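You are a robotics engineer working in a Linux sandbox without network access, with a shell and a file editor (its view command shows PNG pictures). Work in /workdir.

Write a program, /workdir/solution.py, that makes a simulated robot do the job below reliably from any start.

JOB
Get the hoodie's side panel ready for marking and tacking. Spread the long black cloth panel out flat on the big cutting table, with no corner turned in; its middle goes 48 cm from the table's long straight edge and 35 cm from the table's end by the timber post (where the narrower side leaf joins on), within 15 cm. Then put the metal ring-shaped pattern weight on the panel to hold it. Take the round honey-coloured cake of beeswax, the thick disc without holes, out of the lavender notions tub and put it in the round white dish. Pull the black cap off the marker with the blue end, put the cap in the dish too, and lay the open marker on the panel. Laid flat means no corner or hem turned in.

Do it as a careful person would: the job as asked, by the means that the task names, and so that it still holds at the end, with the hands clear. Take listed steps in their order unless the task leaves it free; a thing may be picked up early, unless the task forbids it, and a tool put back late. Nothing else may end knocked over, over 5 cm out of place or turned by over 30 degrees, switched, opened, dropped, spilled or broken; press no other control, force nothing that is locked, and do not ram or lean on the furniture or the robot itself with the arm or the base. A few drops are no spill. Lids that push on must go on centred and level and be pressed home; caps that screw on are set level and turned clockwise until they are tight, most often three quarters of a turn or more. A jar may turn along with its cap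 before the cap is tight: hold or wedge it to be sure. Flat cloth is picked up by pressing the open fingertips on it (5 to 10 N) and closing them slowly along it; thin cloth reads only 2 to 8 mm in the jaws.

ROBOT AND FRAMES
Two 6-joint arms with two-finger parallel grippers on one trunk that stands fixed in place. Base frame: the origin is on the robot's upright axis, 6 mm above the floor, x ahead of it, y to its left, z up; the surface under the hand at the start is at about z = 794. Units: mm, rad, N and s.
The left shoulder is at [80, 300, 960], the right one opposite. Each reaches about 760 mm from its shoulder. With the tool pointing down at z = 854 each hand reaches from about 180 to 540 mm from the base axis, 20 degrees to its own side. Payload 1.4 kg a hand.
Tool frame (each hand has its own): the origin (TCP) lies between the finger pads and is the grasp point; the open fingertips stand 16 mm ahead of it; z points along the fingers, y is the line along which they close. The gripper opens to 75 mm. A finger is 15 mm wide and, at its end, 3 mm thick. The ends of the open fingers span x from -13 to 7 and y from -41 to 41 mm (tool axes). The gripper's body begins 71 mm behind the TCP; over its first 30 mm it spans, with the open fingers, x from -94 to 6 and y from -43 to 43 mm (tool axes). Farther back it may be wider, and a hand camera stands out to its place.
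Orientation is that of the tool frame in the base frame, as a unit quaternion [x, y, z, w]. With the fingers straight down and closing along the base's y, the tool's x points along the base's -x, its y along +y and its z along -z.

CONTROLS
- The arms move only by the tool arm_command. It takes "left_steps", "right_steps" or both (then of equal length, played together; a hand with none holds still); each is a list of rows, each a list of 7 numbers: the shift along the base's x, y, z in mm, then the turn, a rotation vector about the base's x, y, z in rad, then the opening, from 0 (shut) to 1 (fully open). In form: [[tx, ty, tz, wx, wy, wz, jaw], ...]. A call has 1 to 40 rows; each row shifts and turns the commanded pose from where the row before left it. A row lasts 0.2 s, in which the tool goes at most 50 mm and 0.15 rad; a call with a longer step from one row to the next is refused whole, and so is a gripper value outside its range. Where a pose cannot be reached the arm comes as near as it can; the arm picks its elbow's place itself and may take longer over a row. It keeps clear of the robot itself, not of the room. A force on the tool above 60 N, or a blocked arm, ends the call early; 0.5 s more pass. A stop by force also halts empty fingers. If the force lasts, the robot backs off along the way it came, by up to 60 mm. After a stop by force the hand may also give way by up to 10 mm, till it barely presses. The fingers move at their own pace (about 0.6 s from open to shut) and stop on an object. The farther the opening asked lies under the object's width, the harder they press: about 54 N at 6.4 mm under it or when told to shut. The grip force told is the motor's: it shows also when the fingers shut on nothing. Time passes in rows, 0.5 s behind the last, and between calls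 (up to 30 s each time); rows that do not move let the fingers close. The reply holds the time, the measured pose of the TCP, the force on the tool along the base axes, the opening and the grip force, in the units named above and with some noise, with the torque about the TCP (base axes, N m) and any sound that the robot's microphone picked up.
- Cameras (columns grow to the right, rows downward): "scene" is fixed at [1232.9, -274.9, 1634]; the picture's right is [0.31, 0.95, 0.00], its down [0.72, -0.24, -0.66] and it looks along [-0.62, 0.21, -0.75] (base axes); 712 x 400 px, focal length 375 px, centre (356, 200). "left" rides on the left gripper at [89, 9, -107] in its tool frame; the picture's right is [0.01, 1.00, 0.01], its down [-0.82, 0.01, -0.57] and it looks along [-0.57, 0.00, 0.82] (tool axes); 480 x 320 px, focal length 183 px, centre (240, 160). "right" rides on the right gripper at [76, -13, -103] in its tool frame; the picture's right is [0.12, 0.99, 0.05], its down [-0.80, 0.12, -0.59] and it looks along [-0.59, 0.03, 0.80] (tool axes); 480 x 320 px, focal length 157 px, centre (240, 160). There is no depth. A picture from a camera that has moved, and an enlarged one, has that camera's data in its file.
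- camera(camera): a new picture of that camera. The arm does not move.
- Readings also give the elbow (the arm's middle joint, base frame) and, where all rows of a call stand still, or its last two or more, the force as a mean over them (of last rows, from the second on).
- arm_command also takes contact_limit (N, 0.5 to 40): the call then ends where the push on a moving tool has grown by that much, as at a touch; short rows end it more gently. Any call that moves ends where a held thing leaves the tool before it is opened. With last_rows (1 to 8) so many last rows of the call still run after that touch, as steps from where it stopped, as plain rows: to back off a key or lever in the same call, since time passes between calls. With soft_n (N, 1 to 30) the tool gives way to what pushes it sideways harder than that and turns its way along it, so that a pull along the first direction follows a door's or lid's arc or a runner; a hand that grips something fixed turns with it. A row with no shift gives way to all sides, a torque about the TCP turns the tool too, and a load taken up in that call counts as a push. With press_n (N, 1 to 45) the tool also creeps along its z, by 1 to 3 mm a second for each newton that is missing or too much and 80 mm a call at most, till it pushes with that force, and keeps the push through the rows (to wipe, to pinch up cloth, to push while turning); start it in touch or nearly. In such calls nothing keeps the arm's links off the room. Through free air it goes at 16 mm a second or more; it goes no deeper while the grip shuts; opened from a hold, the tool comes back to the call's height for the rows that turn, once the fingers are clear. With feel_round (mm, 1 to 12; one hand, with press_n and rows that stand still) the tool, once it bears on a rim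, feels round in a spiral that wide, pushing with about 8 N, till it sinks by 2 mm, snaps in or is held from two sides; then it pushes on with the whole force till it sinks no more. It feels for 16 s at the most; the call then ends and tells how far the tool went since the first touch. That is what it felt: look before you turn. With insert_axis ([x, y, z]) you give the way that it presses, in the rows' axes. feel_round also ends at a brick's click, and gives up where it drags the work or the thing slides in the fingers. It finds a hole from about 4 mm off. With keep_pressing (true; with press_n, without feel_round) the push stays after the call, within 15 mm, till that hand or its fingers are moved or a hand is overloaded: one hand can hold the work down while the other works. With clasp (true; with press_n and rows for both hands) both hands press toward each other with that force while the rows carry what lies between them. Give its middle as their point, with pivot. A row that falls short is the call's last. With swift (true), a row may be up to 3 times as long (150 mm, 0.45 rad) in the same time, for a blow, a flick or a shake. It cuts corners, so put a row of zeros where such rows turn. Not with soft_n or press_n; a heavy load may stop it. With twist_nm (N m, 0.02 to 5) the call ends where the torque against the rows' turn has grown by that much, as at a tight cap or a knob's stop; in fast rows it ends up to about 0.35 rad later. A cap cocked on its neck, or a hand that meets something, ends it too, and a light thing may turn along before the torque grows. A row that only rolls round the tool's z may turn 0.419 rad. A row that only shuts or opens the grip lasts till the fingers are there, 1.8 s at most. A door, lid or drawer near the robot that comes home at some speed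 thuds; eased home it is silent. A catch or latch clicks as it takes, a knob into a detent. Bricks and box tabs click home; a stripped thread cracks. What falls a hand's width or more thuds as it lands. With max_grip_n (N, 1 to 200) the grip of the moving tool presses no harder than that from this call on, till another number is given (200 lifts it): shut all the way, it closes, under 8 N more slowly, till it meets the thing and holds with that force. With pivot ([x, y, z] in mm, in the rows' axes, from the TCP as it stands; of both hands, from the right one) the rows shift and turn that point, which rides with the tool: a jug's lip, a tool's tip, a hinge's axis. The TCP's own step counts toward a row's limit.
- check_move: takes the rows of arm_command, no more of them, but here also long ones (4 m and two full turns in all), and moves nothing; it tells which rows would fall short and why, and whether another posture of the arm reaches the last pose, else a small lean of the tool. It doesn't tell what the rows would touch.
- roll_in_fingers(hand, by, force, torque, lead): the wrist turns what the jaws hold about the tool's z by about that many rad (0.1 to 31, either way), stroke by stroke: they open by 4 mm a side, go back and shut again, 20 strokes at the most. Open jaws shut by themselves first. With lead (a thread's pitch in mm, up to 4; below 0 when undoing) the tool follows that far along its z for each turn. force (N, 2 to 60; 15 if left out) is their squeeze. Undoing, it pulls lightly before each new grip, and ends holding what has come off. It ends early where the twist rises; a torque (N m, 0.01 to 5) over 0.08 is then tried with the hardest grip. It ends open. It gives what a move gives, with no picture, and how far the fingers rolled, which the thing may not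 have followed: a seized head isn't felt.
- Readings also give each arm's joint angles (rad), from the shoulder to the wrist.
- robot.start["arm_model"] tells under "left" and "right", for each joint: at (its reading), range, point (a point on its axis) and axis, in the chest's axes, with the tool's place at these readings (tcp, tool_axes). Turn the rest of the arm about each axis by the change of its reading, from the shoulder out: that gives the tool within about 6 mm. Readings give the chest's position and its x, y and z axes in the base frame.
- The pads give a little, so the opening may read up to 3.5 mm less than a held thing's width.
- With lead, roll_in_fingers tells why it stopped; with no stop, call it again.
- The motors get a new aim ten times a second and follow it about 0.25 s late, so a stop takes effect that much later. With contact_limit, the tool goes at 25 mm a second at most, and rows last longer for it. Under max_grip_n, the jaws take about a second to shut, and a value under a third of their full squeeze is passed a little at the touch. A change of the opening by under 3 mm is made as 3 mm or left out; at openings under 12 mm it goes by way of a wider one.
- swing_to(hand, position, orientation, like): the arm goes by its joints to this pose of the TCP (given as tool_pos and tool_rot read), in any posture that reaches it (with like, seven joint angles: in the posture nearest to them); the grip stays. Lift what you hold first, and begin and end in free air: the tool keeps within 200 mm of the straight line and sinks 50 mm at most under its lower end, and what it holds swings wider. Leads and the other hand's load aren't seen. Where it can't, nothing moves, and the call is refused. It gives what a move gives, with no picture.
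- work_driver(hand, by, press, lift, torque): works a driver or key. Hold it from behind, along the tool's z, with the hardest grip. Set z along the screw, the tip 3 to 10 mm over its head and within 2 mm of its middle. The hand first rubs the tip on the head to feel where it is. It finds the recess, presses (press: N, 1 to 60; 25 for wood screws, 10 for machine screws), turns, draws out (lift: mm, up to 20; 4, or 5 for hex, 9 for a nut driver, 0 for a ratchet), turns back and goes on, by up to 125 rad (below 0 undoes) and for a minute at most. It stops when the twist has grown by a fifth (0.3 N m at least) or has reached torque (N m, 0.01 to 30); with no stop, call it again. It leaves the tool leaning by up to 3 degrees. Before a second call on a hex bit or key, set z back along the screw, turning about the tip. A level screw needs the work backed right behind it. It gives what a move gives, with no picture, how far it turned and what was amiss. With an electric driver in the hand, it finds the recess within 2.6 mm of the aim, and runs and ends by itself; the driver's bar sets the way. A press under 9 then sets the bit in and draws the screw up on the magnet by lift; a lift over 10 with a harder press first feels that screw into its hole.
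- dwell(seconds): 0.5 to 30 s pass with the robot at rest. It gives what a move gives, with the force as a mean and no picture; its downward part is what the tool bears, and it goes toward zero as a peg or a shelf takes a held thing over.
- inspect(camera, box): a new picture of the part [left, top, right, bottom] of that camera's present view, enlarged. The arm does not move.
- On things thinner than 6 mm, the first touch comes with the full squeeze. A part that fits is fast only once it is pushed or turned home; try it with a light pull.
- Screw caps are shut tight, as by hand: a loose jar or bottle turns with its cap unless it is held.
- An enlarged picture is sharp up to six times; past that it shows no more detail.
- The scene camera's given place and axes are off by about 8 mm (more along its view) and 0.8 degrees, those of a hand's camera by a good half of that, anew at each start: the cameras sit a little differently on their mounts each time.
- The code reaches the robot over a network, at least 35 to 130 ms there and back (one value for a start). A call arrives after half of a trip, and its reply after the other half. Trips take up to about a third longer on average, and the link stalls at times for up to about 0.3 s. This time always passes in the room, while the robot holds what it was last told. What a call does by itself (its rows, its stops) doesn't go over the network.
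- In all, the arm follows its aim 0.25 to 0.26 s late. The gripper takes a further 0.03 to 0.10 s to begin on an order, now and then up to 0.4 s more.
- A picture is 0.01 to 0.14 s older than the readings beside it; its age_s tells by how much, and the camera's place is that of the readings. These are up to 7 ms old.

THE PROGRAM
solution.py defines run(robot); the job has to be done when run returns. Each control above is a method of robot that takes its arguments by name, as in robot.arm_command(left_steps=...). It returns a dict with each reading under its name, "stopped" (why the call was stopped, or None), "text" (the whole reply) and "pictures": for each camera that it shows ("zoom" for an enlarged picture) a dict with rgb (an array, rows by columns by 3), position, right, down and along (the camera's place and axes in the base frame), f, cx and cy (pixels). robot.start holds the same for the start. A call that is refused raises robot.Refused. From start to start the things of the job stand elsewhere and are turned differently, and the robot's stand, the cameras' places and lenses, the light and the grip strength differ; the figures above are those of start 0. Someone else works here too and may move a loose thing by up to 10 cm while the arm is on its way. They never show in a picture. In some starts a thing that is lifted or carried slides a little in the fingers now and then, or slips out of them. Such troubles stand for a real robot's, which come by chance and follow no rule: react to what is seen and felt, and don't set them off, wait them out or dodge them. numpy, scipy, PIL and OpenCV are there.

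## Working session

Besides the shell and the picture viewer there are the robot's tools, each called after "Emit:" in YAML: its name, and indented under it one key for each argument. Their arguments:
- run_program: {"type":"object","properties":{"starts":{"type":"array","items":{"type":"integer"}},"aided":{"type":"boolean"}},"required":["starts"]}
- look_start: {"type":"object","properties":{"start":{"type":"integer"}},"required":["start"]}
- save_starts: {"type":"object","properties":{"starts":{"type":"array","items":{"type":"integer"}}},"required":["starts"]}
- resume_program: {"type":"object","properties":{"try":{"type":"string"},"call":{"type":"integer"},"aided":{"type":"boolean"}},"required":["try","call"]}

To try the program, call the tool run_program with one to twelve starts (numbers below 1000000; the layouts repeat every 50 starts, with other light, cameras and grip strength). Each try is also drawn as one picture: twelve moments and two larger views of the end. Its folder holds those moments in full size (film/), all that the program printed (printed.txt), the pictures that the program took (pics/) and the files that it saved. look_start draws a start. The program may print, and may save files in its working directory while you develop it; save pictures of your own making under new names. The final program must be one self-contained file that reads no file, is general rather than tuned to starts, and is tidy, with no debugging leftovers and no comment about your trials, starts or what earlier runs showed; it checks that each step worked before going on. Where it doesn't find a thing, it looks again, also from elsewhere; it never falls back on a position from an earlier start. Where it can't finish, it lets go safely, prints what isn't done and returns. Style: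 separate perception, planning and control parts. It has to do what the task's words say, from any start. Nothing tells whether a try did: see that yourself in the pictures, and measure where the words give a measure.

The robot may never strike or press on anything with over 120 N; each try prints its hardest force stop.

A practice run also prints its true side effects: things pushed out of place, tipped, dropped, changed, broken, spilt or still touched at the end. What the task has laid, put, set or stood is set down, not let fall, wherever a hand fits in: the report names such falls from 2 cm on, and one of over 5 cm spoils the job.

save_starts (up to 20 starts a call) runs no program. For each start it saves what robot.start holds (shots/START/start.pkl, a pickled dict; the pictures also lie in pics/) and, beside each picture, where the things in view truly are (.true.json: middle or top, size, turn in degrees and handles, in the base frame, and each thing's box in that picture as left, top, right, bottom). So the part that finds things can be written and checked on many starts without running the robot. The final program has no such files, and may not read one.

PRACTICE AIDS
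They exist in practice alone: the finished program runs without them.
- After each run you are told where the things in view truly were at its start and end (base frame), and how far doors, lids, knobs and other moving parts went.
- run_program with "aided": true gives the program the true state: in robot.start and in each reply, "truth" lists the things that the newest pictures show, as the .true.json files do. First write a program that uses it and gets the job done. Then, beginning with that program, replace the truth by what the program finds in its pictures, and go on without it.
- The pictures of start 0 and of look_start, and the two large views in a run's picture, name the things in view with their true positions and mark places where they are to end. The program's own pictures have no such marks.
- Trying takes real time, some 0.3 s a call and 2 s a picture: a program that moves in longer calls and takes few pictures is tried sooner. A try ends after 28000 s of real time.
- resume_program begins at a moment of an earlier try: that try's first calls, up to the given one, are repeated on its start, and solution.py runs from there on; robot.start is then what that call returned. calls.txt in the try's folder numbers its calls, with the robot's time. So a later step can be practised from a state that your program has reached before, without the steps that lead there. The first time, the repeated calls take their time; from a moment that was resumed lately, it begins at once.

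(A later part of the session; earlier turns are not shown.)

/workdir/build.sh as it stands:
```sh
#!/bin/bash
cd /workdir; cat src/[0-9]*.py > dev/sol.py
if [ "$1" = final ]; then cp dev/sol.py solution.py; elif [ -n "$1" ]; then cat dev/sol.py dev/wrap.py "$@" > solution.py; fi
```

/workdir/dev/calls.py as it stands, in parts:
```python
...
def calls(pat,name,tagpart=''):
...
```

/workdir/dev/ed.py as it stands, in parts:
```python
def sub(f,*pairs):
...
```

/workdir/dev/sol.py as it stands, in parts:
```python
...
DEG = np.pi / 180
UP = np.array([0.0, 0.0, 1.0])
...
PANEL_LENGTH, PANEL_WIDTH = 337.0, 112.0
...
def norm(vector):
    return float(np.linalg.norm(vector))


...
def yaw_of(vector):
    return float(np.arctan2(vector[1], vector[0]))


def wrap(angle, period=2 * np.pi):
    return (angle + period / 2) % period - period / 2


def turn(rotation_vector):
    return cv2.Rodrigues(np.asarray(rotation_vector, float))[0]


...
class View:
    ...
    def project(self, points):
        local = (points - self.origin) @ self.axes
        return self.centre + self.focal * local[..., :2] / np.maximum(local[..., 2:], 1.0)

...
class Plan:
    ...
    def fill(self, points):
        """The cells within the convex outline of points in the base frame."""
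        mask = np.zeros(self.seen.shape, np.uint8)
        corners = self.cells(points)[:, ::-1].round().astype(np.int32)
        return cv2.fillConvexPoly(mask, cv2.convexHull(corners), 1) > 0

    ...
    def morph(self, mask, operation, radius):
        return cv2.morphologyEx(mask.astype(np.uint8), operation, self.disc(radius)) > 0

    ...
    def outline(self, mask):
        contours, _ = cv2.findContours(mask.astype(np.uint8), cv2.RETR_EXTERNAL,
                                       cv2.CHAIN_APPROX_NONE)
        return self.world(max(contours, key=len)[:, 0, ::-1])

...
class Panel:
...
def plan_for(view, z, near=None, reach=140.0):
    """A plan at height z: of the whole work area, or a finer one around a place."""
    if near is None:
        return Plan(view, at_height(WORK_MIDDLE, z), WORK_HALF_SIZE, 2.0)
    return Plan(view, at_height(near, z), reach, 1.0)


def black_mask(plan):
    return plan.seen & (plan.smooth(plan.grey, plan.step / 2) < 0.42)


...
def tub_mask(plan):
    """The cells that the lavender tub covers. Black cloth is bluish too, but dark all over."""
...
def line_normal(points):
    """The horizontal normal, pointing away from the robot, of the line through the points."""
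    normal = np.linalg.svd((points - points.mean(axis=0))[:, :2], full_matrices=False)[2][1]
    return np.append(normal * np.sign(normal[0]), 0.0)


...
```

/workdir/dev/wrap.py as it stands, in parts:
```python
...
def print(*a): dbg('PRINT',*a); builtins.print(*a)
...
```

```bash
cd /workdir; cat src/40_plan.py
```

```text
# ======================================================================================
# Planning
# ======================================================================================

TIP_CORNER = np.array([6.0, 0.0, FINGERTIP])      # where tilted fingers touch a flat top
PAD = np.array([1.0, 0.0, 12.0])                  # the part of the pads that takes low things
CAP_IN_HAND = np.array([-7.0, 0.0, 6.0])          # the cap's middle, when it is pulled off
SLIDE_OPENING, SLIDE_TILT, SLIDE_REACH = 66.0, 36 * DEG, 622.0
SLIDE_LEAD, SAFE_STRAIN = 45.0, 200.0
WAX_OPENING, WAX_TILT = 54.0, 30 * DEG
MARKER_OPENING, MARKER_TILT = 46.0, 10 * DEG
CAP_OPENING, CAP_TILT = 52.0, 45 * DEG


class Obstacle:
    """An upright convex prism around some points, grown by a radius, up to a height."""

    def __init__(self, points, radius=0.0, top=0.0):
        lie = cv2.minAreaRect(points[:, :2].astype(np.float32))[2] * DEG
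        self.normals = turn(lie * UP) @ COMPASS.T
        self.support = (points @ self.normals).max(axis=0) + radius
        self.top = top

    def aside(self, points):
        """How far points lie outside its ground plan; negative inside."""
        return (points @ self.normals - self.support).max(axis=-1)

    def gap(self, points):
        low = points[points[:, 2] < self.top + 40]
        return np.maximum(self.aside(low), low[:, 2] - self.top).min(initial=40.0)


def beyond(edge):
    """What lies off the table's edge, as an obstacle to all that should bear on the table."""
    corners = box((-500, 0), (-1000, 1000), (0,)) @ turn(yaw_of(edge.inward) * UP).T
    return Obstacle(edge.point + corners, 0, edge.point[2])


def clearance(points, obstacles):
    return min((obstacle.gap(points) for obstacle in obstacles), default=40.0)


def room_beside(points, obstacles):
    return min(obstacle.aside(points).min() for obstacle in obstacles)


def ranked(options):
    """The options of (score, option) pairs, the best first."""
    return [option for _, option in sorted(options, key=lambda pair: -pair[0])]


def best_of(options):
    return next(iter(ranked(options)), None)


def standing(place, rot):
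    """The pose in which the fingertips stand on a flat top, with their pads over a place on it."""
    return Pose(at_height(place - rot @ PAD, place[2] - (rot @ TIP_CORNER)[2]), rot)


def levelled(grasp, thing):
    """A grasp, turned about a thing so that the hand truly stands as it was planned to."""
    if thing.up is None:
        return grasp
    return Pose.putting(grasp.local(thing.pos), thing.pos, turn(np.cross(UP, thing.up)) @ grasp.rot)


def plan_route(chain, start, end, body, obstacles, table_z, pace):
    """The lowest way from one pose to another on which the body keeps clear of the obstacles."""
    options = []
    for lift in (40, 55, 75, 100, 125, 150, 175):
        up, over = (chain.within_reach(pose.raised_to(table_z + lift)) for pose in (start, end))
        if up is None or over is None:
            continue
        across = chain.swing(up, over, pace)
        swept = np.vstack([pose.carry(body) for pose in across])
        gap = min(clearance(swept, obstacles), swept[:, 2].min() - table_z)
        options.append((gap, start.line_to(up, pace) + across + over.line_to(end, pace)))
        if gap > 18:
            break
    return best_of(options)


def plan_pose(chain, poses, opening, obstacles):
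    """Of (cost, pose) pairs, a cheap pose that is within reach and leaves the hand room."""
    hand = hand_points(opening)
    return best_of((min(clearance(pose.carry(hand), obstacles), 25) - cost, pose)
                   for cost, pose in poses if chain.reaches(pose, pose.shifted(20 * UP)))


# ---- Moving the panel

def strain(spines):
    """How near a strip of cloth comes to buckling, as the length that is as hard to push ahead.

    `spines` holds, stage by stage, its middle line from the fingers out to one of its ends.
    """
    drags, levers = np.diff(spines, axis=0), (spines - spines[:, :1])[1:]
    drags /= np.linalg.norm(drags, axis=2, keepdims=True) + 1e-6
    length = norm(levers[0, -1])
    push = (drags.mean(axis=1) * levers[:, -1]).sum(axis=1)
    bend = np.cross(levers, drags)[..., 2].mean(axis=1) * length
    return (push + 2 * abs(bend) / PANEL_WIDTH).max()


def plan_slide(chain, panel, goal, ahead, obstacles):
    """Hand poses that slide the panel toward the goal without it buckling or meeting a thing.

    The fingers press on it so far `ahead` of its middle. It may be turned on the way, and its
    near end should stay within easy reach.
    """
    hand, lengthwise = hand_points(SLIDE_OPENING), heading(panel.yaw)
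    outward, distance = unit(flat(goal - chain.foot)), norm(flat(goal - chain.foot))
    parts, options = np.linspace(0, 1, 21), []
    start = panel.middle + ahead * lengthwise
    shapes = [panel.outline[::8] - start,
              *(np.outer(parts, (side * panel.length / 2 - ahead) * lengthwise) for side in (1, -1))]
    for reach, aside, twist in itertools.product(
            min(distance + ahead, SLIDE_REACH) + np.arange(-60, 21, 20), range(-60, 61, 12),
            np.arange(-30, 76, 15) * DEG):
        stretch = max(reach - SLIDE_REACH, 0)
        end = at_height(chain.foot + reach * outward + aside * np.cross(UP, outward), start[2])
        rot = attitude(yaw_of(end - chain.foot), SLIDE_TILT + stretch / 5 * DEG)
        middle = end - ahead * heading(panel.yaw + twist)
        miss = norm(flat(middle - goal))
        if miss > GOAL_TOLERANCE - 5 + ahead or not chain.reaches(standing(end, rot)):
            continue
        near_end = norm(flat(middle - panel.length / 2 * heading(panel.yaw + twist) - chain.foot))
        hand_gap = clearance(standing(end, rot).carry(hand), obstacles)
        cost = (miss / 50) ** 3 + 0.15 * max(near_end - 400, 0) + 0.2 * stretch + 2 * abs(twist)
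        places = start + np.outer(parts, end - start)
        for turned_by in (0.1, 0.3, 0.6, 1.0):
            turns = np.array([turn(twist * min(1, part / turned_by) * UP) for part in parts])
            hems, *halves = (places[:, None] + shape @ turns.transpose(0, 2, 1) for shape in shapes)
            cloth_gap = room_beside(hems[1:], obstacles)
            score = (min(cloth_gap, hand_gap + 10, 32) + 3 * min(cloth_gap - 10, 0) + turned_by
                     - 0.3 * max(*map(strain, halves), SAFE_STRAIN) - cost)
            options.append((score, zip(places, turns @ turns[-1].T @ rot)))
    ways = ([standing(*stage) for stage in stages] for stages in ranked(options))
    return next((way for way in ways if chain.reaches(*way)), None)


def plan_smoothing(chain, panel, spread):
    """Hand poses that draw out the part of the hem that falls short the most, if within reach."""
    shortfall, options = panel.shortfall(spread), []
    for outward, short, opposite in zip(COMPASS, shortfall, np.roll(shortfall, len(COMPASS) // 2)):
        reach = panel.outline @ outward
        hem = panel.outline[reach > reach.max() - 15].mean(axis=0)
        start = hem + 25 * unit(panel.middle - hem)
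        rot = attitude(yaw_of(start - chain.foot), SLIDE_TILT)
        way = [standing(start + pull * outward, rot)
               for pull in np.linspace(0, short + max(opposite, 0) + 10, 8)]
        options.append((short + 0.5 * opposite, way))
    return next((way for way in ranked(options) if chain.reaches(*way)), None)


# ---- Grasps

def plan_ring_grasp(chain, ring, obstacles):
    """A grasp across the ring, tilted as far as it takes to reach out to the panel with it."""
    foot = ring.pos - RING_HEIGHT * UP
    outward = yaw_of(foot - chain.foot)
    poses = ((4 * abs(yaw) - 30 * tilt, standing(foot, attitude(outward + yaw, tilt)))
             for yaw in np.arange(-90, 91, 10) * DEG for tilt in degrees(34, 28, 20, 10))
    return plan_pose(chain, poses, MAX_OPENING, obstacles)


def plan_wax_grasp(chain, wax, obstacles):
    """A grasp across the wax that faces its bulky neighbour, so that the fingers pass beside it."""
    foot = wax.pos - WAX_HEIGHT * UP
    outside = [obstacle for obstacle in obstacles if obstacle.aside(foot) > 0]
    if wax.axis is None or outside == obstacles:
        outward = yaw_of(foot - chain.foot)
        yaws = [(4 * abs(off), outward + off) for off in np.arange(-90, 91, 10) * DEG]
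    else:
        yaws = [(300 * off ** 2, yaw_of(wax.axis) + off) for off in np.arange(-45, 46, 5) * DEG]
    poses = ((cost + 30 * abs(tilt - WAX_TILT), standing(foot, attitude(yaw, tilt)))
             for cost, yaw in yaws for tilt in WAX_TILT + degrees(0, 3, 6, -8))
    return plan_pose(chain, poses, WAX_OPENING, outside)


def plan_marker_grasp(chain, marker, obstacles):
    """The grasp for working with the marker: by its blue end, with the tip under the camera."""
    foot = marker.pos + BAND_TO_GRIP * marker.axis - BAND_HEIGHT * UP
    poses = ((100 * abs(off), standing(foot, attitude(yaw_of(-marker.axis) + off, MARKER_TILT)))
             for off in degrees(0, 10, -10))
    return plan_pose(chain, poses, MARKER_OPENING, obstacles)


def marker_in_hand():
    """The gripped point of the marker's axis and the way to its tip, in the tool frame."""
    grasp = standing(np.zeros(3), attitude(0, MARKER_TILT))
    return grasp.local(MARKER_RADIUS * UP), -grasp.rot[0]


def plan_rod_grasp(chain, foot, axis, obstacles):
    """Any grasp across a lying rod. If it is a little askew, the fingers straighten it."""
    poses = ((40 * abs(off) + 10 * tilt, standing(foot, attitude(yaw_of(way * axis) + off, tilt)))
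             for way in (1, -1) for off in degrees(0, 15, -15, 30, -30) for tilt in degrees(22, 35))
    return plan_pose(chain, poses, MARKER_OPENING, obstacles)


def plan_any_marker_grasp(chain, marker, obstacles):
    middle = marker.pos + (MARKER_LENGTH / 2 - BAND_TO_END) * marker.axis
    return plan_rod_grasp(chain, middle - BAND_HEIGHT * UP, marker.axis, obstacles)


def plan_cap_grasp(chain, cap, obstacles):
    return plan_rod_grasp(chain, cap.pos - CAP_RADIUS * UP, cap.axis, obstacles)


class Meeting:
    """How the two hands meet at the marker: one holds the barrel, the other the cap.

    The hands lie over to either side, which keeps the pull's lever on the weak wrists short,
    and high enough for them to spring apart when the cap gives.
    """
    place = np.array([390.0, -180.0, 935.0])
    level = turn(-30 * DEG * UP)
    axes = level @ turn([0, 15 * DEG, 0])
    to_tip = -axes[:, 0]
    cap = Pose.putting(CAP_IN_HAND, place, axes @ attitude(0, CAP_TILT, -52 * DEG))
    grip = place - GRIP_TO_CAP * to_tip
    barrel = Pose.putting(marker_in_hand()[0], grip, axes @ attitude(0, MARKER_TILT, 61 * DEG))
    hinge = barrel.rot[:, 1]              # about which the marker may swivel in the fingers
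    camera_places = place + np.array([[-120, 95, 90], [-105, 55, 130], [-115, 5, 125]]) @ level.T
    looking = axes @ attitude(0, CAP_TILT - 6 * DEG, -52 * DEG)

    @classmethod
    def possible_axes(cls):
        """The ways in which the marker may point, having swivelled or with the hands askew."""
        across = np.cross(cls.hinge, cls.to_tip)
        return [turn(swivel * DEG * cls.hinge) @ turn(lean * DEG * across) @ cls.to_tip
                for swivel in range(-36, 37, 6) for lean in range(-16, 17, 8)]


# ---- Places to set things down

def plan_ring_spot(chain, panel, tilt, obstacles):
    """The pose that sets the ring down just past the panel's middle, leaving the marker room."""
    spots = [(back, panel.middle + (30 - back) * heading(panel.yaw)) for back in range(0, 151, 10)]
    poses = ((0.15 * back + 40 * more + 4 * abs(yaw),
              standing(spot, attitude(yaw_of(spot - chain.foot) + yaw, tilt + more)))
             for back, spot in spots for more in degrees(0, 3, 6) for yaw in degrees(0, 20, 40))
    return plan_pose(chain, poses, MAX_OPENING, obstacles)


def plan_wax_spot(chain, spot, tilt, obstacles):
    outward = yaw_of(spot - chain.foot)
    poses = ((4 * abs(yaw) + 60 * more, standing(spot, attitude(outward + yaw, tilt + more)))
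             for yaw in np.arange(-60, 61, 10) * DEG for more in degrees(0, 4, 8))
    return plan_pose(chain, poses, WAX_OPENING, obstacles)


def plan_cap_spot(chain, dish, wax, cap, obstacles):
    """The pose that lays the cap into the dish beside the wax; `cap` is its axis in the hand."""
    hand, options = hand_points(30), []
    outward, table_z = yaw_of(dish - chain.foot), dish[2] - DISH_HEIGHT
    for side, yaw, tilt, roll in itertools.product(COMPASS[::3], np.arange(-30, 76, 15) * DEG,
                                                   np.arange(20, 46, 5) * DEG, degrees(0, -15, -30)):
        spot, rot = dish + 29 * side - 14 * UP, attitude(outward + yaw, tilt, roll)
        axis = rot @ unit(cap[-1] - cap[0])
        score = (min(norm(flat(spot - wax)), 38) - 8 * abs(axis @ side) - 25 * abs(axis[2])
                 - 8 * abs(roll))
        options.append((score, Pose.putting(cap.mean(axis=0), spot, rot)))
    return next((pose for pose in ranked(options)
                 if chain.reaches(pose.shifted(20 * heading(outward)), pose.shifted(35 * UP))
                 and clearance(pose.carry(hand), obstacles) > 15
                 and pose.carry(CAMERA_PARTS[0])[:, 2].min() > table_z + 18), None)


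def plan_marker_spot(chain, panel, obstacles):
    """The pose that lays the open marker wholly on the panel, clear of what lies there."""
    cloth, hand, options = Obstacle(panel.outline), hand_points(30), []
    stretch = BAND_TO_END + BAND_TO_GRIP - np.linspace(0, MARKER_LENGTH, 9)
    grip = marker_in_hand()[0]
    for along, across, yaw in itertools.product(range(-130, 100, 10), range(-40, 41, 10),
                                                panel.yaw + np.arange(-70, 71, 10) * DEG):
        spot = panel.middle + turn(panel.yaw * UP) @ [along, across, MARKER_RADIUS]
        points = spot + np.outer(stretch, heading(yaw))
        margin, gap = -cloth.aside(points).max(), room_beside(points, obstacles) - MARKER_RADIUS
        if margin > -10 and gap > 5:
            score = min(margin, 25) + min(gap, 18) - 0.2 * norm(points.mean(axis=0) - panel.middle)
            options += [(score - 25 * abs(roll) - 70 * more, (spot, yaw, MARKER_TILT + more, roll))
                        for roll in np.arange(-30, 31, 10) * DEG for more in degrees(0, 4, 8)]
    poses = (Pose.putting(grip, spot, attitude(*angles)) for spot, *angles in ranked(options))
    return next((pose for pose in poses if chain.reaches(pose, pose.shifted(20 * UP))
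                 and clearance(pose.carry(hand), obstacles) > 6), None)


def plan_spare_spot(chain, spine, tilt, handy_for, table_z, obstacles):
    """The pose that sets a held thing down on the bare table, where it is handy for an arm.

    `spine` is the thing's middle line in the tool frame; it should end up pointing to that arm.
    """
    hand, options = hand_points(MAX_OPENING), []
    for x, y, yaw in itertools.product(range(250, 520, 30), range(-520, 40, 30),
                                       np.arange(-110, 111, 20) * DEG):
        spot = np.array([x, y, table_z])
        pose = standing(spot, attitude(yaw_of(spot - chain.foot) + yaw, tilt))
        points, to_arm = pose.carry(spine), flat(handy_for.foot - spot)
        room = room_beside(points, obstacles)
        options.append((min(room, 75) + 0.2 * (points[-1] - points[0]) @ unit(to_arm)
                        - 0.1 * abs(norm(to_arm) - 330), pose))
    return next((pose for pose in ranked(options) if chain.reaches(pose, pose.shifted(30 * UP))
                 and clearance(pose.carry(hand), obstacles) > 10), None)
```

```bash
cd /workdir/dev; cat > t_margin.py <<'E'
from calls import *
seen=set();M=[]
for n,v,a,T,(tag,r) in calls('0[23]*','find_panel','scene_view'):
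    s=n.split('/')[1].split(':')[0]
    if s in seen or 'black side panel' not in T: continue
    seen.add(s)
    px=v.project(np.array(T['black side panel']['corners']))
    M.append((round(400-px[:,1].max()),s))
print(len(M),sorted(M)[:25])
E
python3 t_margin.py; cat t_cmp.py; cat ../src/50_control.py
```

```text
72 [(5, '183'), (11, '162'), (32, '130'), (32, '165'), (35, '151'), (40, '102'), (53, '154'), (62, '160'), (66, '137'), (69, '103'), (74, '173'), (76, '157'), (76, '178'), (78, '104'), (79, '106'), (84, '107'), (85, '10'), (85, '166'), (86, '129'), (87, '108'), (98, '118'), (100, '152'), (113, '123'), (114, '115'), (114, '158')]
from calls import *
import sol_old; sol_old.dbg=lambda *a:None
sol.refined=sol_old.refined=lambda v,t,*a:t
f=sys.argv[1]; n=0; ims=[];labs=[]
for lab,v,a,T,(tag,r) in calls(sys.argv[2],f):
    A=getattr(sol_old,f)(v,*a); B=getattr(sol,f)(v,*a); n+=1
    if (A is None)!=(B is None) or A and (norm(A.pos-B.pos)>3 or A.axis is not None and B.axis is not None and A.axis@B.axis<0.995):
        print(lab,tag[:30],A and (A.pos,A.axis),B and (B.pos,B.axis)); im=v.rgb.copy()
        for s,c,rr in ((A,(255,0,0),18),(B,(0,255,0),22)):
            if s: cv2.circle(im,tuple(v.project(s.pos).astype(int).tolist()),rr,c,1)
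        ims.append(im);labs.append(lab)
print(n)
if ims: show(ims[:9],labs[:9],3,w=440,out='/workdir/view/'+f+'.png')


# ======================================================================================
# Control
# ======================================================================================

class Trouble(Exception):
    """A step did not go as it should; the message tells what was seen or felt."""


class OutOfReach(Trouble):
    """A hand cannot grasp a thing as it lies."""


def need(result, message, trouble=Trouble):
    """Passes a result on; where there is none, raises a trouble with this message."""
    if not result:
        raise trouble(message)
    return result


class Load(NamedTuple):
    """What a hand holds."""
    kind: "Kind"
    spine: np.ndarray                     # points of its middle line, in the tool frame
    tilt: float                           # of the hand, when the thing lies level


class Arm:
    """One arm with its hand. Its joints are soft, so the pose it aims at is kept track of."""

    def __init__(self, rig, name):
        self.rig, self.name = rig, name
        start = rig.readings
        self.chain = Chain(start["arm_model"][name], np.array(start["chest position"]))
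        self.aim, self.jaw = self.pose, min(self.opening, MAX_OPENING)
        self.load = None
        self.camera = self.pose.local(np.array(start["pictures"][name]["position"]))
        self.camera_shift = None

    def reading(self, key):
        return np.array(self.rig.readings[f"{self.name}_{key}"], float)

    @property
    def pose(self):
        return Pose(self.reading("tool_pos"), Rotation.from_quat(self.reading("tool_rot")).as_matrix())

    @property
    def opening(self):
        return float(self.reading("opening"))

    def body(self):
        """Points of the hand and of what it holds, in the tool frame."""
        hand = hand_points(max(self.opening, self.jaw))
        if not self.load:
            return hand
        girth = self.load.kind.radius * COMPASS[::6] @ attitude(0, self.load.tilt)
        return np.vstack([hand, *(point + girth for point in self.load.spine)])

    def holds(self, kind):
        return bool(self.load) and self.load.kind is kind

    def play(self, poses, **options):
        self.rig.play({self: poses}, **options)

    def line(self, pose, pace=30.0):
        """Takes the aim straight to a pose, or as near as the arm reaches."""
        if self.chain.solve(pose, 0.02) is None:
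            pose = self.chain.within_reach(pose)
        self.play(pose and self.aim.line_to(pose, pace))

    def move(self, pose, pace=12.0):
        """A straight move that ends in this pose itself, by aiming off as much as the arm sags."""
        now = self.pose
        self.line(Pose(self.aim.pos + pose.pos - now.pos, pose.rot @ now.rot.T @ self.aim.rot), pace)

    def settle(self, pose, tolerance=2.0):
        for _ in range(4):
            need(norm(self.pose.pos - self.aim.pos) < 35, f"the {self.name} hand is held back")
            self.move(pose)
            if norm(self.pose.pos - pose.pos) < tolerance:
                return

    def touch_down(self, pose, early, late):
        """Lowers the hand onto a pose, feeling from `early` above it to `late` below it.

        The hand has touched when it stays behind its sinking aim; tells whether it has.
        """
        self.move(pose.shifted((early + 12) * UP))
        self.move(pose.shifted(early * UP), 6.0)
        return self.sink(pose, late)

    def sink(self, pose, late):
        free_lag, borne = self.pose.pos[2] - self.aim.pos[2], 0.0
        while self.pose.pos[2] > pose.pos[2] - late:
            before = self.pose.pos
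            self.line(Pose(self.aim.pos + 0.7 * flat(pose.pos - before) - 5 * UP,
                           turn(0.5 * turn_of(pose.rot @ self.pose.rot.T)) @ self.aim.rot), 6.0)
            lag = self.pose.pos[2] - self.aim.pos[2]
            if before[2] - self.pose.pos[2] > 3:
                free_lag = lag
            borne = lag - free_lag
            if borne > 8 and lag > 12 or self.reading("wrist_force")[2] > 10:
                return True
        return False

    def ease(self):
        """Lets up on what the hand stands on."""
        self.line(self.aim.shifted(6 * UP))

    def lift_off(self, height):
        """Takes the load off the fingertips where they are, then rises."""
        here = self.pose
        self.play(self.aim.line_to(here, 10.0) + here.line_to(here.shifted(8 * UP), 8.0))
        self.move(self.chain.within_reach(here.shifted(height * UP)) or here)

    def push(self, poses, force, pace=8.0):
        """Goes through the poses while pushing on what the hand touches with this force."""
        aims = [self.aim]
        for pose in poses:
            aim = self.chain.pushing(pose, force)
            if aim is None:
                raise Trouble(f"the {self.name} hand cannot push there")
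            aims += aims[-1].line_to(aim, pace)
        self.play(aims[1:])

    def shove(self, shift):
        """Takes along what the fingertips press on, until they have gone this far."""
        way, end = unit(shift), self.pose.pos + shift
        for most in (norm(shift), *[12] * 7):
            to_go = (end - self.pose.pos) @ way
            if to_go > 1.5:
                self.line(self.aim.shifted(min(to_go, most) * way), 2.0)

    def open_to(self, opening):
        self.jaw, self.load = min(opening, MAX_OPENING), None
        self.play([self.aim])

    def grip(self, load):
        """Shuts the fingers on a thing; lets go again if they do not stop at its width."""
        self.jaw = 0.0
        self.play([self.aim] * 4, max_grip_n=load.kind.grip_force)
        shut = self.opening
        if abs(shut - 2 * load.kind.radius) > 5:
            self.open_to(shut + 12)
            raise Trouble(f"the fingers shut to {shut:.0f} mm, which is not the {load.kind.name}")
        self.load = load


class Rig:
    """The robot: its latest readings, its two arms and its cameras."""

    def __init__(self, robot):
        self.robot, self.readings = robot, robot.start
        self.arms = self.left, self.right = Arm(self, "left"), Arm(self, "right")
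        self.scene_camera = View.of(robot.start["pictures"]["scene"])
        self.scene_shift = np.zeros(3)
        self.heard_pop = False

    def other(self, arm):
        return self.left if arm is self.right else self.right

    def play(self, ways, **options):
        """Aims each of these arms at its poses one after the other, a row each."""
        for arm, poses in ways.items():
            need(poses and all(poses), f"the {arm.name} hand cannot reach there")
        for first in range(0, max(map(len, ways.values())), 40):
            steps = {}
            for arm, poses in ways.items():
                aims = [arm.aim, *poses[first:first + 40]]
                steps[f"{arm.name}_steps"] = [
                    [*map(float, [*(b.pos - a.pos), *turn_of(b.rot @ a.rot.T), arm.jaw / MAX_OPENING])]
                    for a, b in zip(aims, aims[1:])]
            try:
                self.readings = self.robot.arm_command(**steps, **options)
            except self.robot.Refused as refusal:
                raise Trouble(f"a move was refused: {refusal}") from refusal
            cut_short = self.readings["stopped"] or (
                "out of reach" in self.readings["text"] and "an arm fell short of its aim")
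            for arm, poses in ways.items():
                arm.aim = arm.pose if cut_short else poses[first:first + 40][-1]
            self.heard_pop |= "heard: pop" in self.readings["text"]
            self.check_loads()
            need(not cut_short, cut_short)

    def check_loads(self):
        empty = [arm for arm in self.arms if arm.load and arm.opening < 1.2 * arm.load.kind.radius]
        lost = " and the ".join(arm.load.kind.name for arm in empty)
        for arm in empty:
            arm.load = None
        need(not empty, f"the {lost} slipped out of the fingers")

    def rest(self):
        """Lets the arms and fingers come to rest."""
        self.readings = self.robot.dwell(seconds=1.5)
        self.check_loads()

    def pull_apart(self, puller, holder, direction):
        """Pulls harder and harder with both hands; tells whether what they hold has come apart."""
        pulls = {puller: direction, holder: -direction}
        aims = {arm: arm.aim for arm in pulls}
        span = (puller.pose.pos - holder.pose.pos) @ direction
        most = min(arm.chain.strength(aims[arm], direction) for arm in pulls)

        def ramp(first, last):
            self.play({arm: [arm.chain.pushing(aims[arm], force * pull)
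                             for force in most * np.linspace(first, last, 13)[1:]]
                       for arm, pull in pulls.items()})

        for first, last in itertools.pairwise((0, 0.4, 0.5, 0.6, 0.7, 0.8, 0.9, 1)):
            ramp(first, last)
            dbg('pull', last * most, (puller.pose.pos - holder.pose.pos) @ direction - span)
            if (puller.pose.pos - holder.pose.pos) @ direction > span + 50:
                return True
        ramp(1, 0)
        return False

    def mask_arms(self, view, arms, carrier=None):
        for arm in arms:
            parts = [arm.pose.carry(part) for part in hand_parts(arm.opening)]
            if arm is not carrier:
                joints = arm.chain.links(arm.reading("joint angles")[arm.chain.used])[0]
                girth = box(*[(-35, 35)] * 3)
                parts += [arm.pose.carry(part) for part in CAMERA_PARTS]
                parts += [np.vstack([a + girth, b + girth]) for a, b in zip(joints, joints[1:5])]
            view.hide(parts, 3 if arm is carrier else 20)
        return view

    def hand_view(self, arm, mask_other=True):
        view = View.of(self.robot.camera(camera=arm.name)["pictures"][arm.name])
        if arm.camera_shift is not None:
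            view.origin += arm.pose.rot @ arm.camera_shift
        return self.mask_arms(view, self.arms if mask_other else [arm], arm)

    def scene_view(self, near=None, half_size=0.0):
        """The scene camera's view, or the part of it around a place, enlarged."""
        if near is None:
            picture = self.robot.camera(camera="scene")["pictures"]["scene"]
        else:
            camera, near = self.scene_camera, near - self.scene_shift
            size = np.array(camera.hidden.shape[::-1])
            half = np.array([1.2, 1.0]) * half_size * camera.focal / camera.depth(near)
            middle = np.clip(camera.project(near), half, size - half)
            frame = np.concatenate([middle - half, middle + half]).astype(int).tolist()
            picture = self.robot.inspect(camera="scene", box=frame)["pictures"]["zoom"]
        view = View.of(picture)
        view.origin += self.scene_shift
        return self.mask_arms(view, self.arms)
```

```bash
cd /workdir; cp dev/sol.py dev/sol_old.py; python3 - <<'E'
import sys; sys.path.insert(0,'dev')
from ed import sub
sub('30',('def find_panel(view, table_z):','def match_panel','''def frame_of(points):
    """The corners of the smallest level rectangle around points."""
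    corners = cv2.boxPoints(cv2.minAreaRect(points[:, :2].astype(np.float32)))
    return np.column_stack([corners, np.full(4, points[0, 2])])


def as_panel(plan, blob):
    """A dark blob as the panel, or None. A corner or a hem that is out of view is filled in."""
    inside = ndimage.binary_erosion(plan.seen, iterations=2)
    around = plan.morph(blob, cv2.MORPH_DILATE, 14) & ~blob & plan.seen
    if np.median(plan.grey[blob]) > 0.3 or (plan.grey[around] > 0.45).sum() <= 0.6 * around.sum():
        return None
    hem_in_view = np.mean(inside[plan.morph(blob, cv2.MORPH_GRADIENT, 2)])
    blob = blob | plan.fill(frame_of(plan.points[blob])) & ~inside
    points = plan.points[blob]
    yaw = wrap(yaw_of(line_normal(points)) + 70 * DEG, np.pi) + 20 * DEG
    length, width = np.sqrt(12) * np.std(points @ turn(yaw * UP)[:, :2], axis=0)
    full_size = length > 0.9 * PANEL_LENGTH and width > 0.7 * PANEL_WIDTH
    if (hem_in_view < (0.55 if full_size else 0.98)
            or length > 1.3 * PANEL_LENGTH or width > 1.5 * PANEL_WIDTH):
        return None
    return Panel(points.mean(axis=0), yaw, length, plan.area(blob), plan.outline(blob))


def find_panel(view, table_z):
    """The black panel on the white table, with what lies on it; or None."""
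    plan, nominal = plan_for(view, table_z + 1), PANEL_LENGTH * PANEL_WIDTH
    black = plan.morph(black_mask(plan) & ~tub_mask(plan), cv2.MORPH_OPEN, 4)
    for closing in (13, 0):               # over a thing that lies across it, or apart from others
        for blob in plan.blobs(plan.morph(black, cv2.MORPH_CLOSE, closing), 0.55 * nominal):
            blob = plan.morph(ndimage.binary_fill_holes(blob), cv2.MORPH_OPEN, 10)
            panel = 0.55 < plan.area(blob) / nominal < 1.3 and as_panel(plan, blob)
            if panel:
                return panel
    return None


'''))
sub('20',('    def blobs(self, mask, least_area):','''    def area(self, mask):
        return mask.sum() * self.step ** 2

    def blobs(self, mask, least_area):'''))
sub('30',('(blob & ~dark).sum() * plan.step ** 2 > 1500','plan.area(blob & ~dark) > 1500'),
('mask.sum() * plan.step ** 2 > 90000','plan.area(mask) > 90000'),
('''    return [plan.outline(blob) for blob in plan.blobs(black, 1200)
            if blob.sum() * plan.step ** 2 < 0.4 * panel.area]''','''    return [plan.outline(blob) for blob in plan.blobs(black, 1200)
            if plan.area(blob) < 0.4 * panel.area]'''),
('if blob.sum() * plan.step ** 2 > 700:','if plan.area(blob) > 700:'),
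('(len(points) * plan.step ** 2 / (width * length))','(plan.area(blob) / (width * length))'))
sub('60',('''("left", 330, 250, 0, 3), ("right", 260, -200, -40, 0))''','''("left", 330, 250, 0, 3), ("right", 260, -200, -40, 0), ("right", 460, -450, -85, 0))'''))
E
cat dev/ed.py; grep -n "def match_panel" -B4 -A2 src/30_find.py; ./build.sh dev/none.py; cd dev; cat > t_pc.py <<'E'
from calls import *
import sol_old
n=0
for lab,v,a,T,(tag,r) in calls(sys.argv[1],'find_panel'):
    A=sol_old.find_panel(v,*a); B=sol.find_panel(v,*a); n+=1
    if (A is None)!=(B is None) or A and (norm(A.middle-B.middle)>1):
        if int(lab.split(':')[1])<30 or '183' not in lab: print(lab,tag[:30],A and (A.middle,A.area),B and (B.middle,round(B.yaw/DEG,1),round(B.length),B.area),T['black side panel']['centre'])
print(n)
E
python3 t_pc.py '03[12]*'
```

```text
def sub(f,*pairs):
    import glob
    f=glob.glob('/workdir/src/'+f+'*')[0]; s=open(f).read()
    for p in pairs:
        assert p[0] in s,p[0]
        if len(p)==2: s=s.replace(p[0],p[1],1)
        else:
            a=s.index(p[0]); b=s.index(p[1],a+1) if p[1] else len(s); s=s[:a]+p[2]+s[b:]
    open(f,'w').write(s)
175-                return panel
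176-    return None
177-
178-
179:def match_panel(view, panel):
180-    """A known panel, moved to fit the part of it that a close view shows; or None."""
181-    best_score, best = 0.0, None
032/175:20 scene_view<first_seen<see_pane (array([ 544.5, -387.5,  795. ]), 38200.0) (array([832.3, 306.1, 795. ]), -34.4, 316, np.float64(44224.0)) [548.0, -392.0, 802.0]
032/175:21 scene_view<first_seen<see_pane (array([ 544.5, -387.5,  795. ]), 38200.0) (array([832.4, 306. , 795. ]), -34.4, 316, np.float64(44196.0)) [548.0, -392.0, 802.0]
032/175:25 scene_view<first_seen<see_pane (array([ 544.5, -387.5,  795. ]), 38200.0) (array([832.4, 306. , 795. ]), -34.4, 316, np.float64(44204.0)) [548.0, -392.0, 802.0]
032/175:41 scene_view<first_seen<see_pane (array([ 647.3, -141.4,  800.5]), 38056.0) (array([832.4, 306. , 800.5]), -34.5, 316, np.float64(44208.0)) [650.0, -150.0, 802.0]
032/175:45 scene_view<first_seen<see_pane (array([ 647.3, -141.4,  800.5]), 38064.0) (array([832.3, 306.1, 800.5]), -34.4, 316, np.float64(44232.0)) [650.0, -150.0, 802.0]
032/175:63 scene_view<first_seen<see_pane (array([ 658.8, -130.8,  801. ]), 38112.0) (array([832.3, 306.1, 801. ]), -34.4, 316, np.float64(44240.0)) [661.0, -140.0, 802.0]
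032/175:64 scene_view<first_seen<see_pane (array([ 658.8, -130.8,  801. ]), 38100.0) (array([832.4, 306. , 801. ]), -34.4, 316, np.float64(44196.0)) [661.0, -140.0, 802.0]
032/175:86 scene_view<first_seen<see_pane (array([ 658.8, -130.8,  799.9]), 38100.0) (array([832.3, 306.1, 799.9]), -34.4, 316, np.float64(44228.0)) [661.0, -140.0, 802.0]
032/175:119 scene_view<first_seen<see_pane (array([ 658.8, -130.7,  798.1]), 38168.0) (array([832.4, 306. , 798.1]), -34.4, 316, np.float64(44208.0)) [661.0, -140.0, 802.0]
032/175:237 scene_view<first_seen<see_pane (array([ 659.3, -129.9,  799.2]), 37968.0) (array([832.3, 306.1, 799.2]), -34.4, 316, np.float64(44244.0)) [661.0, -139.0, 802.0]
032/175:238 scene_view<first_seen<see_pane (array([ 659.4, -129.9,  799.2]), 37972.0) (array([832.4, 306. , 799.2]), -34.4, 316, np.float64(44208.0)) [661.0, -139.0, 802.0]
032/175:240 scene_view<first_seen<see_pane (array([ 659.3, -129.9,  799.2]), 37984.0) (array([832.4, 306. , 799.2]), -34.4, 316, np.float64(44212.0)) [661.0, -139.0, 802.0]
032/175:246 scene_view<first_seen<see_pane (array([ 659.3, -129.9,  799.2]), 37976.0) (array([832.3, 306.1, 799.2]), -34.4, 316, np.float64(44228.0)) [661.0, -139.0, 802.0]
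032/183:7 scene_view<first_seen<see_pane None (array([ 492.6, -456.7,  795. ]), -0.5, 343, np.float64(35596.0)) [484.0, -440.0, 796.0]
032/183:11 hand_view<lookouts<first_seen< None (array([ 478.4, -418.7,  795. ]), 3.0, 321, np.float64(33904.0)) [484.0, -440.0, 796.0]
032/183:27 hand_view<lookouts<first_seen< None (array([ 493.4, -422.4,  795. ]), 1.0, 349, np.float64(40504.0)) [484.0, -440.0, 796.0]
220
```

```bash
cd /workdir; python3 - <<'E'
import sys; sys.path.insert(0,'dev')
from ed import sub
sub('30',('def as_panel(plan, blob):','def find_panel','''def as_panel(plan, blob):
    """A dark blob as the panel, or None. A corner or a hem that is out of view is filled in."""
    inside = ndimage.binary_erosion(plan.seen, iterations=2)
    around = plan.grey[plan.morph(blob, cv2.MORPH_DILATE, 14) & ~blob]
    hem_in_view = np.mean(inside[plan.morph(blob, cv2.MORPH_GRADIENT, 2)])
    frame = plan.fill(frame_of(plan.points[blob]))
    cloth = blob | frame & ~inside
    points = plan.points[cloth]
    yaw = wrap(yaw_of(line_normal(points)) + 70 * DEG, np.pi) + 20 * DEG
    length, width = np.sqrt(12) * np.std(points @ turn(yaw * UP)[:, :2], axis=0)
    if hem_in_view > 0.98:
        likely = np.mean(around > 0.45) > 0.6
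    else:
        likely = (np.mean(around > 0.7) > 0.45 and cloth.sum() > 0.85 * frame.sum()
                  and length > 0.9 * PANEL_LENGTH and width > 0.7 * PANEL_WIDTH)
    if (likely and np.median(plan.grey[blob]) < 0.3
            and length < 1.3 * PANEL_LENGTH and width < 1.5 * PANEL_WIDTH):
        return Panel(points.mean(axis=0), yaw, length, plan.area(cloth), plan.outline(cloth))
    return None


'''))
E
./build.sh dev/none.py; cd dev; python3 t_pc.py '03[012]*';  python3 t_pc.py '02[4-8]*'
```

```text
032/183:7 scene_view<first_seen<see_pane None (array([ 492.6, -456.7,  795. ]), -0.5, 343, np.float64(35596.0)) [484.0, -440.0, 796.0]
032/183:11 hand_view<lookouts<first_seen< None (array([ 478.4, -418.7,  795. ]), 3.0, 321, np.float64(33904.0)) [484.0, -440.0, 796.0]
032/183:27 hand_view<lookouts<first_seen< None (array([ 493.4, -422.4,  795. ]), 1.0, 349, np.float64(40504.0)) [484.0, -440.0, 796.0]
269
455
```

```bash
cd /workdir; ./build.sh dev/none.py; grep -c as_panel solution.py; cat dev/sum.py | head -50
```

```text
2
"""usage: sum.py run   compact per-start summary from aided logs"""
import sys,pickle,glob,re,numpy as np,cv2
for d in sorted(glob.glob(f'/workdir/runs/{int(sys.argv[1]):03d}_*'),key=lambda d:int(d.split('start')[1])):
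    L=pickle.load(open(d+'/log.pkl','rb')); T={}; T0={}; ev=[]
    for i,(tag,r) in enumerate(L):
        for x in r.get('truth') or []:
            n=x['name']
            if n in('black side panel','pattern weight','cake of beeswax','sorting dish','fabric marker','marker cap','left end of the cutting table'):
                c=np.array(x.get('centre') or x.get('top')); 
                if n in T and np.linalg.norm((c-T[n][0])[:2])>(5 if 'dish' in n else 20) and ('dish' in n or not re.search('put_|push|lift_off|pull_|park<move_cap|take<.*wax',tag) or 'close_in' in tag): ev.append(f"{i}:{n.split()[-1]}{np.linalg.norm((c-T[n][0])[:2]):.0f}@{tag.split('<')[0]}/{tag.split('<')[-2] if '<' in tag else ''}")
                T[n]=(c,x); T0.setdefault(n,c)
    tr=open(d+'/trace.txt').read()
    f=lambda p:' '.join(re.findall(p,tr))
    miss=np.linalg.norm((T['black side panel'][0]-T['left end of the cutting table'][0])[:2]) if T else -1
    print(d.split('start')[1],f'miss {miss:.0f}/',f(r'miss (\d+)'),'| calNone',tr.count('shift None'),'| rim',f(r'rim 0(\.\d\d)'),'| held',max(re.findall(r'held cap 0(\.\d+)',tr),default=''),'| pull',f(r'pull (\d+)')[-2:],'| dish',[round(np.hypot(*map(float,x.split()[:2]))) for x in re.findall(r'in dish \w+ .(.*).',tr)],'| None',f(r'(?:find|match)_(ring|dish|wax|marker|cap|panel|table_end|tub) None'),'| heard',f(r'heard: (\w+)'),'|',' '.join(ev))
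```

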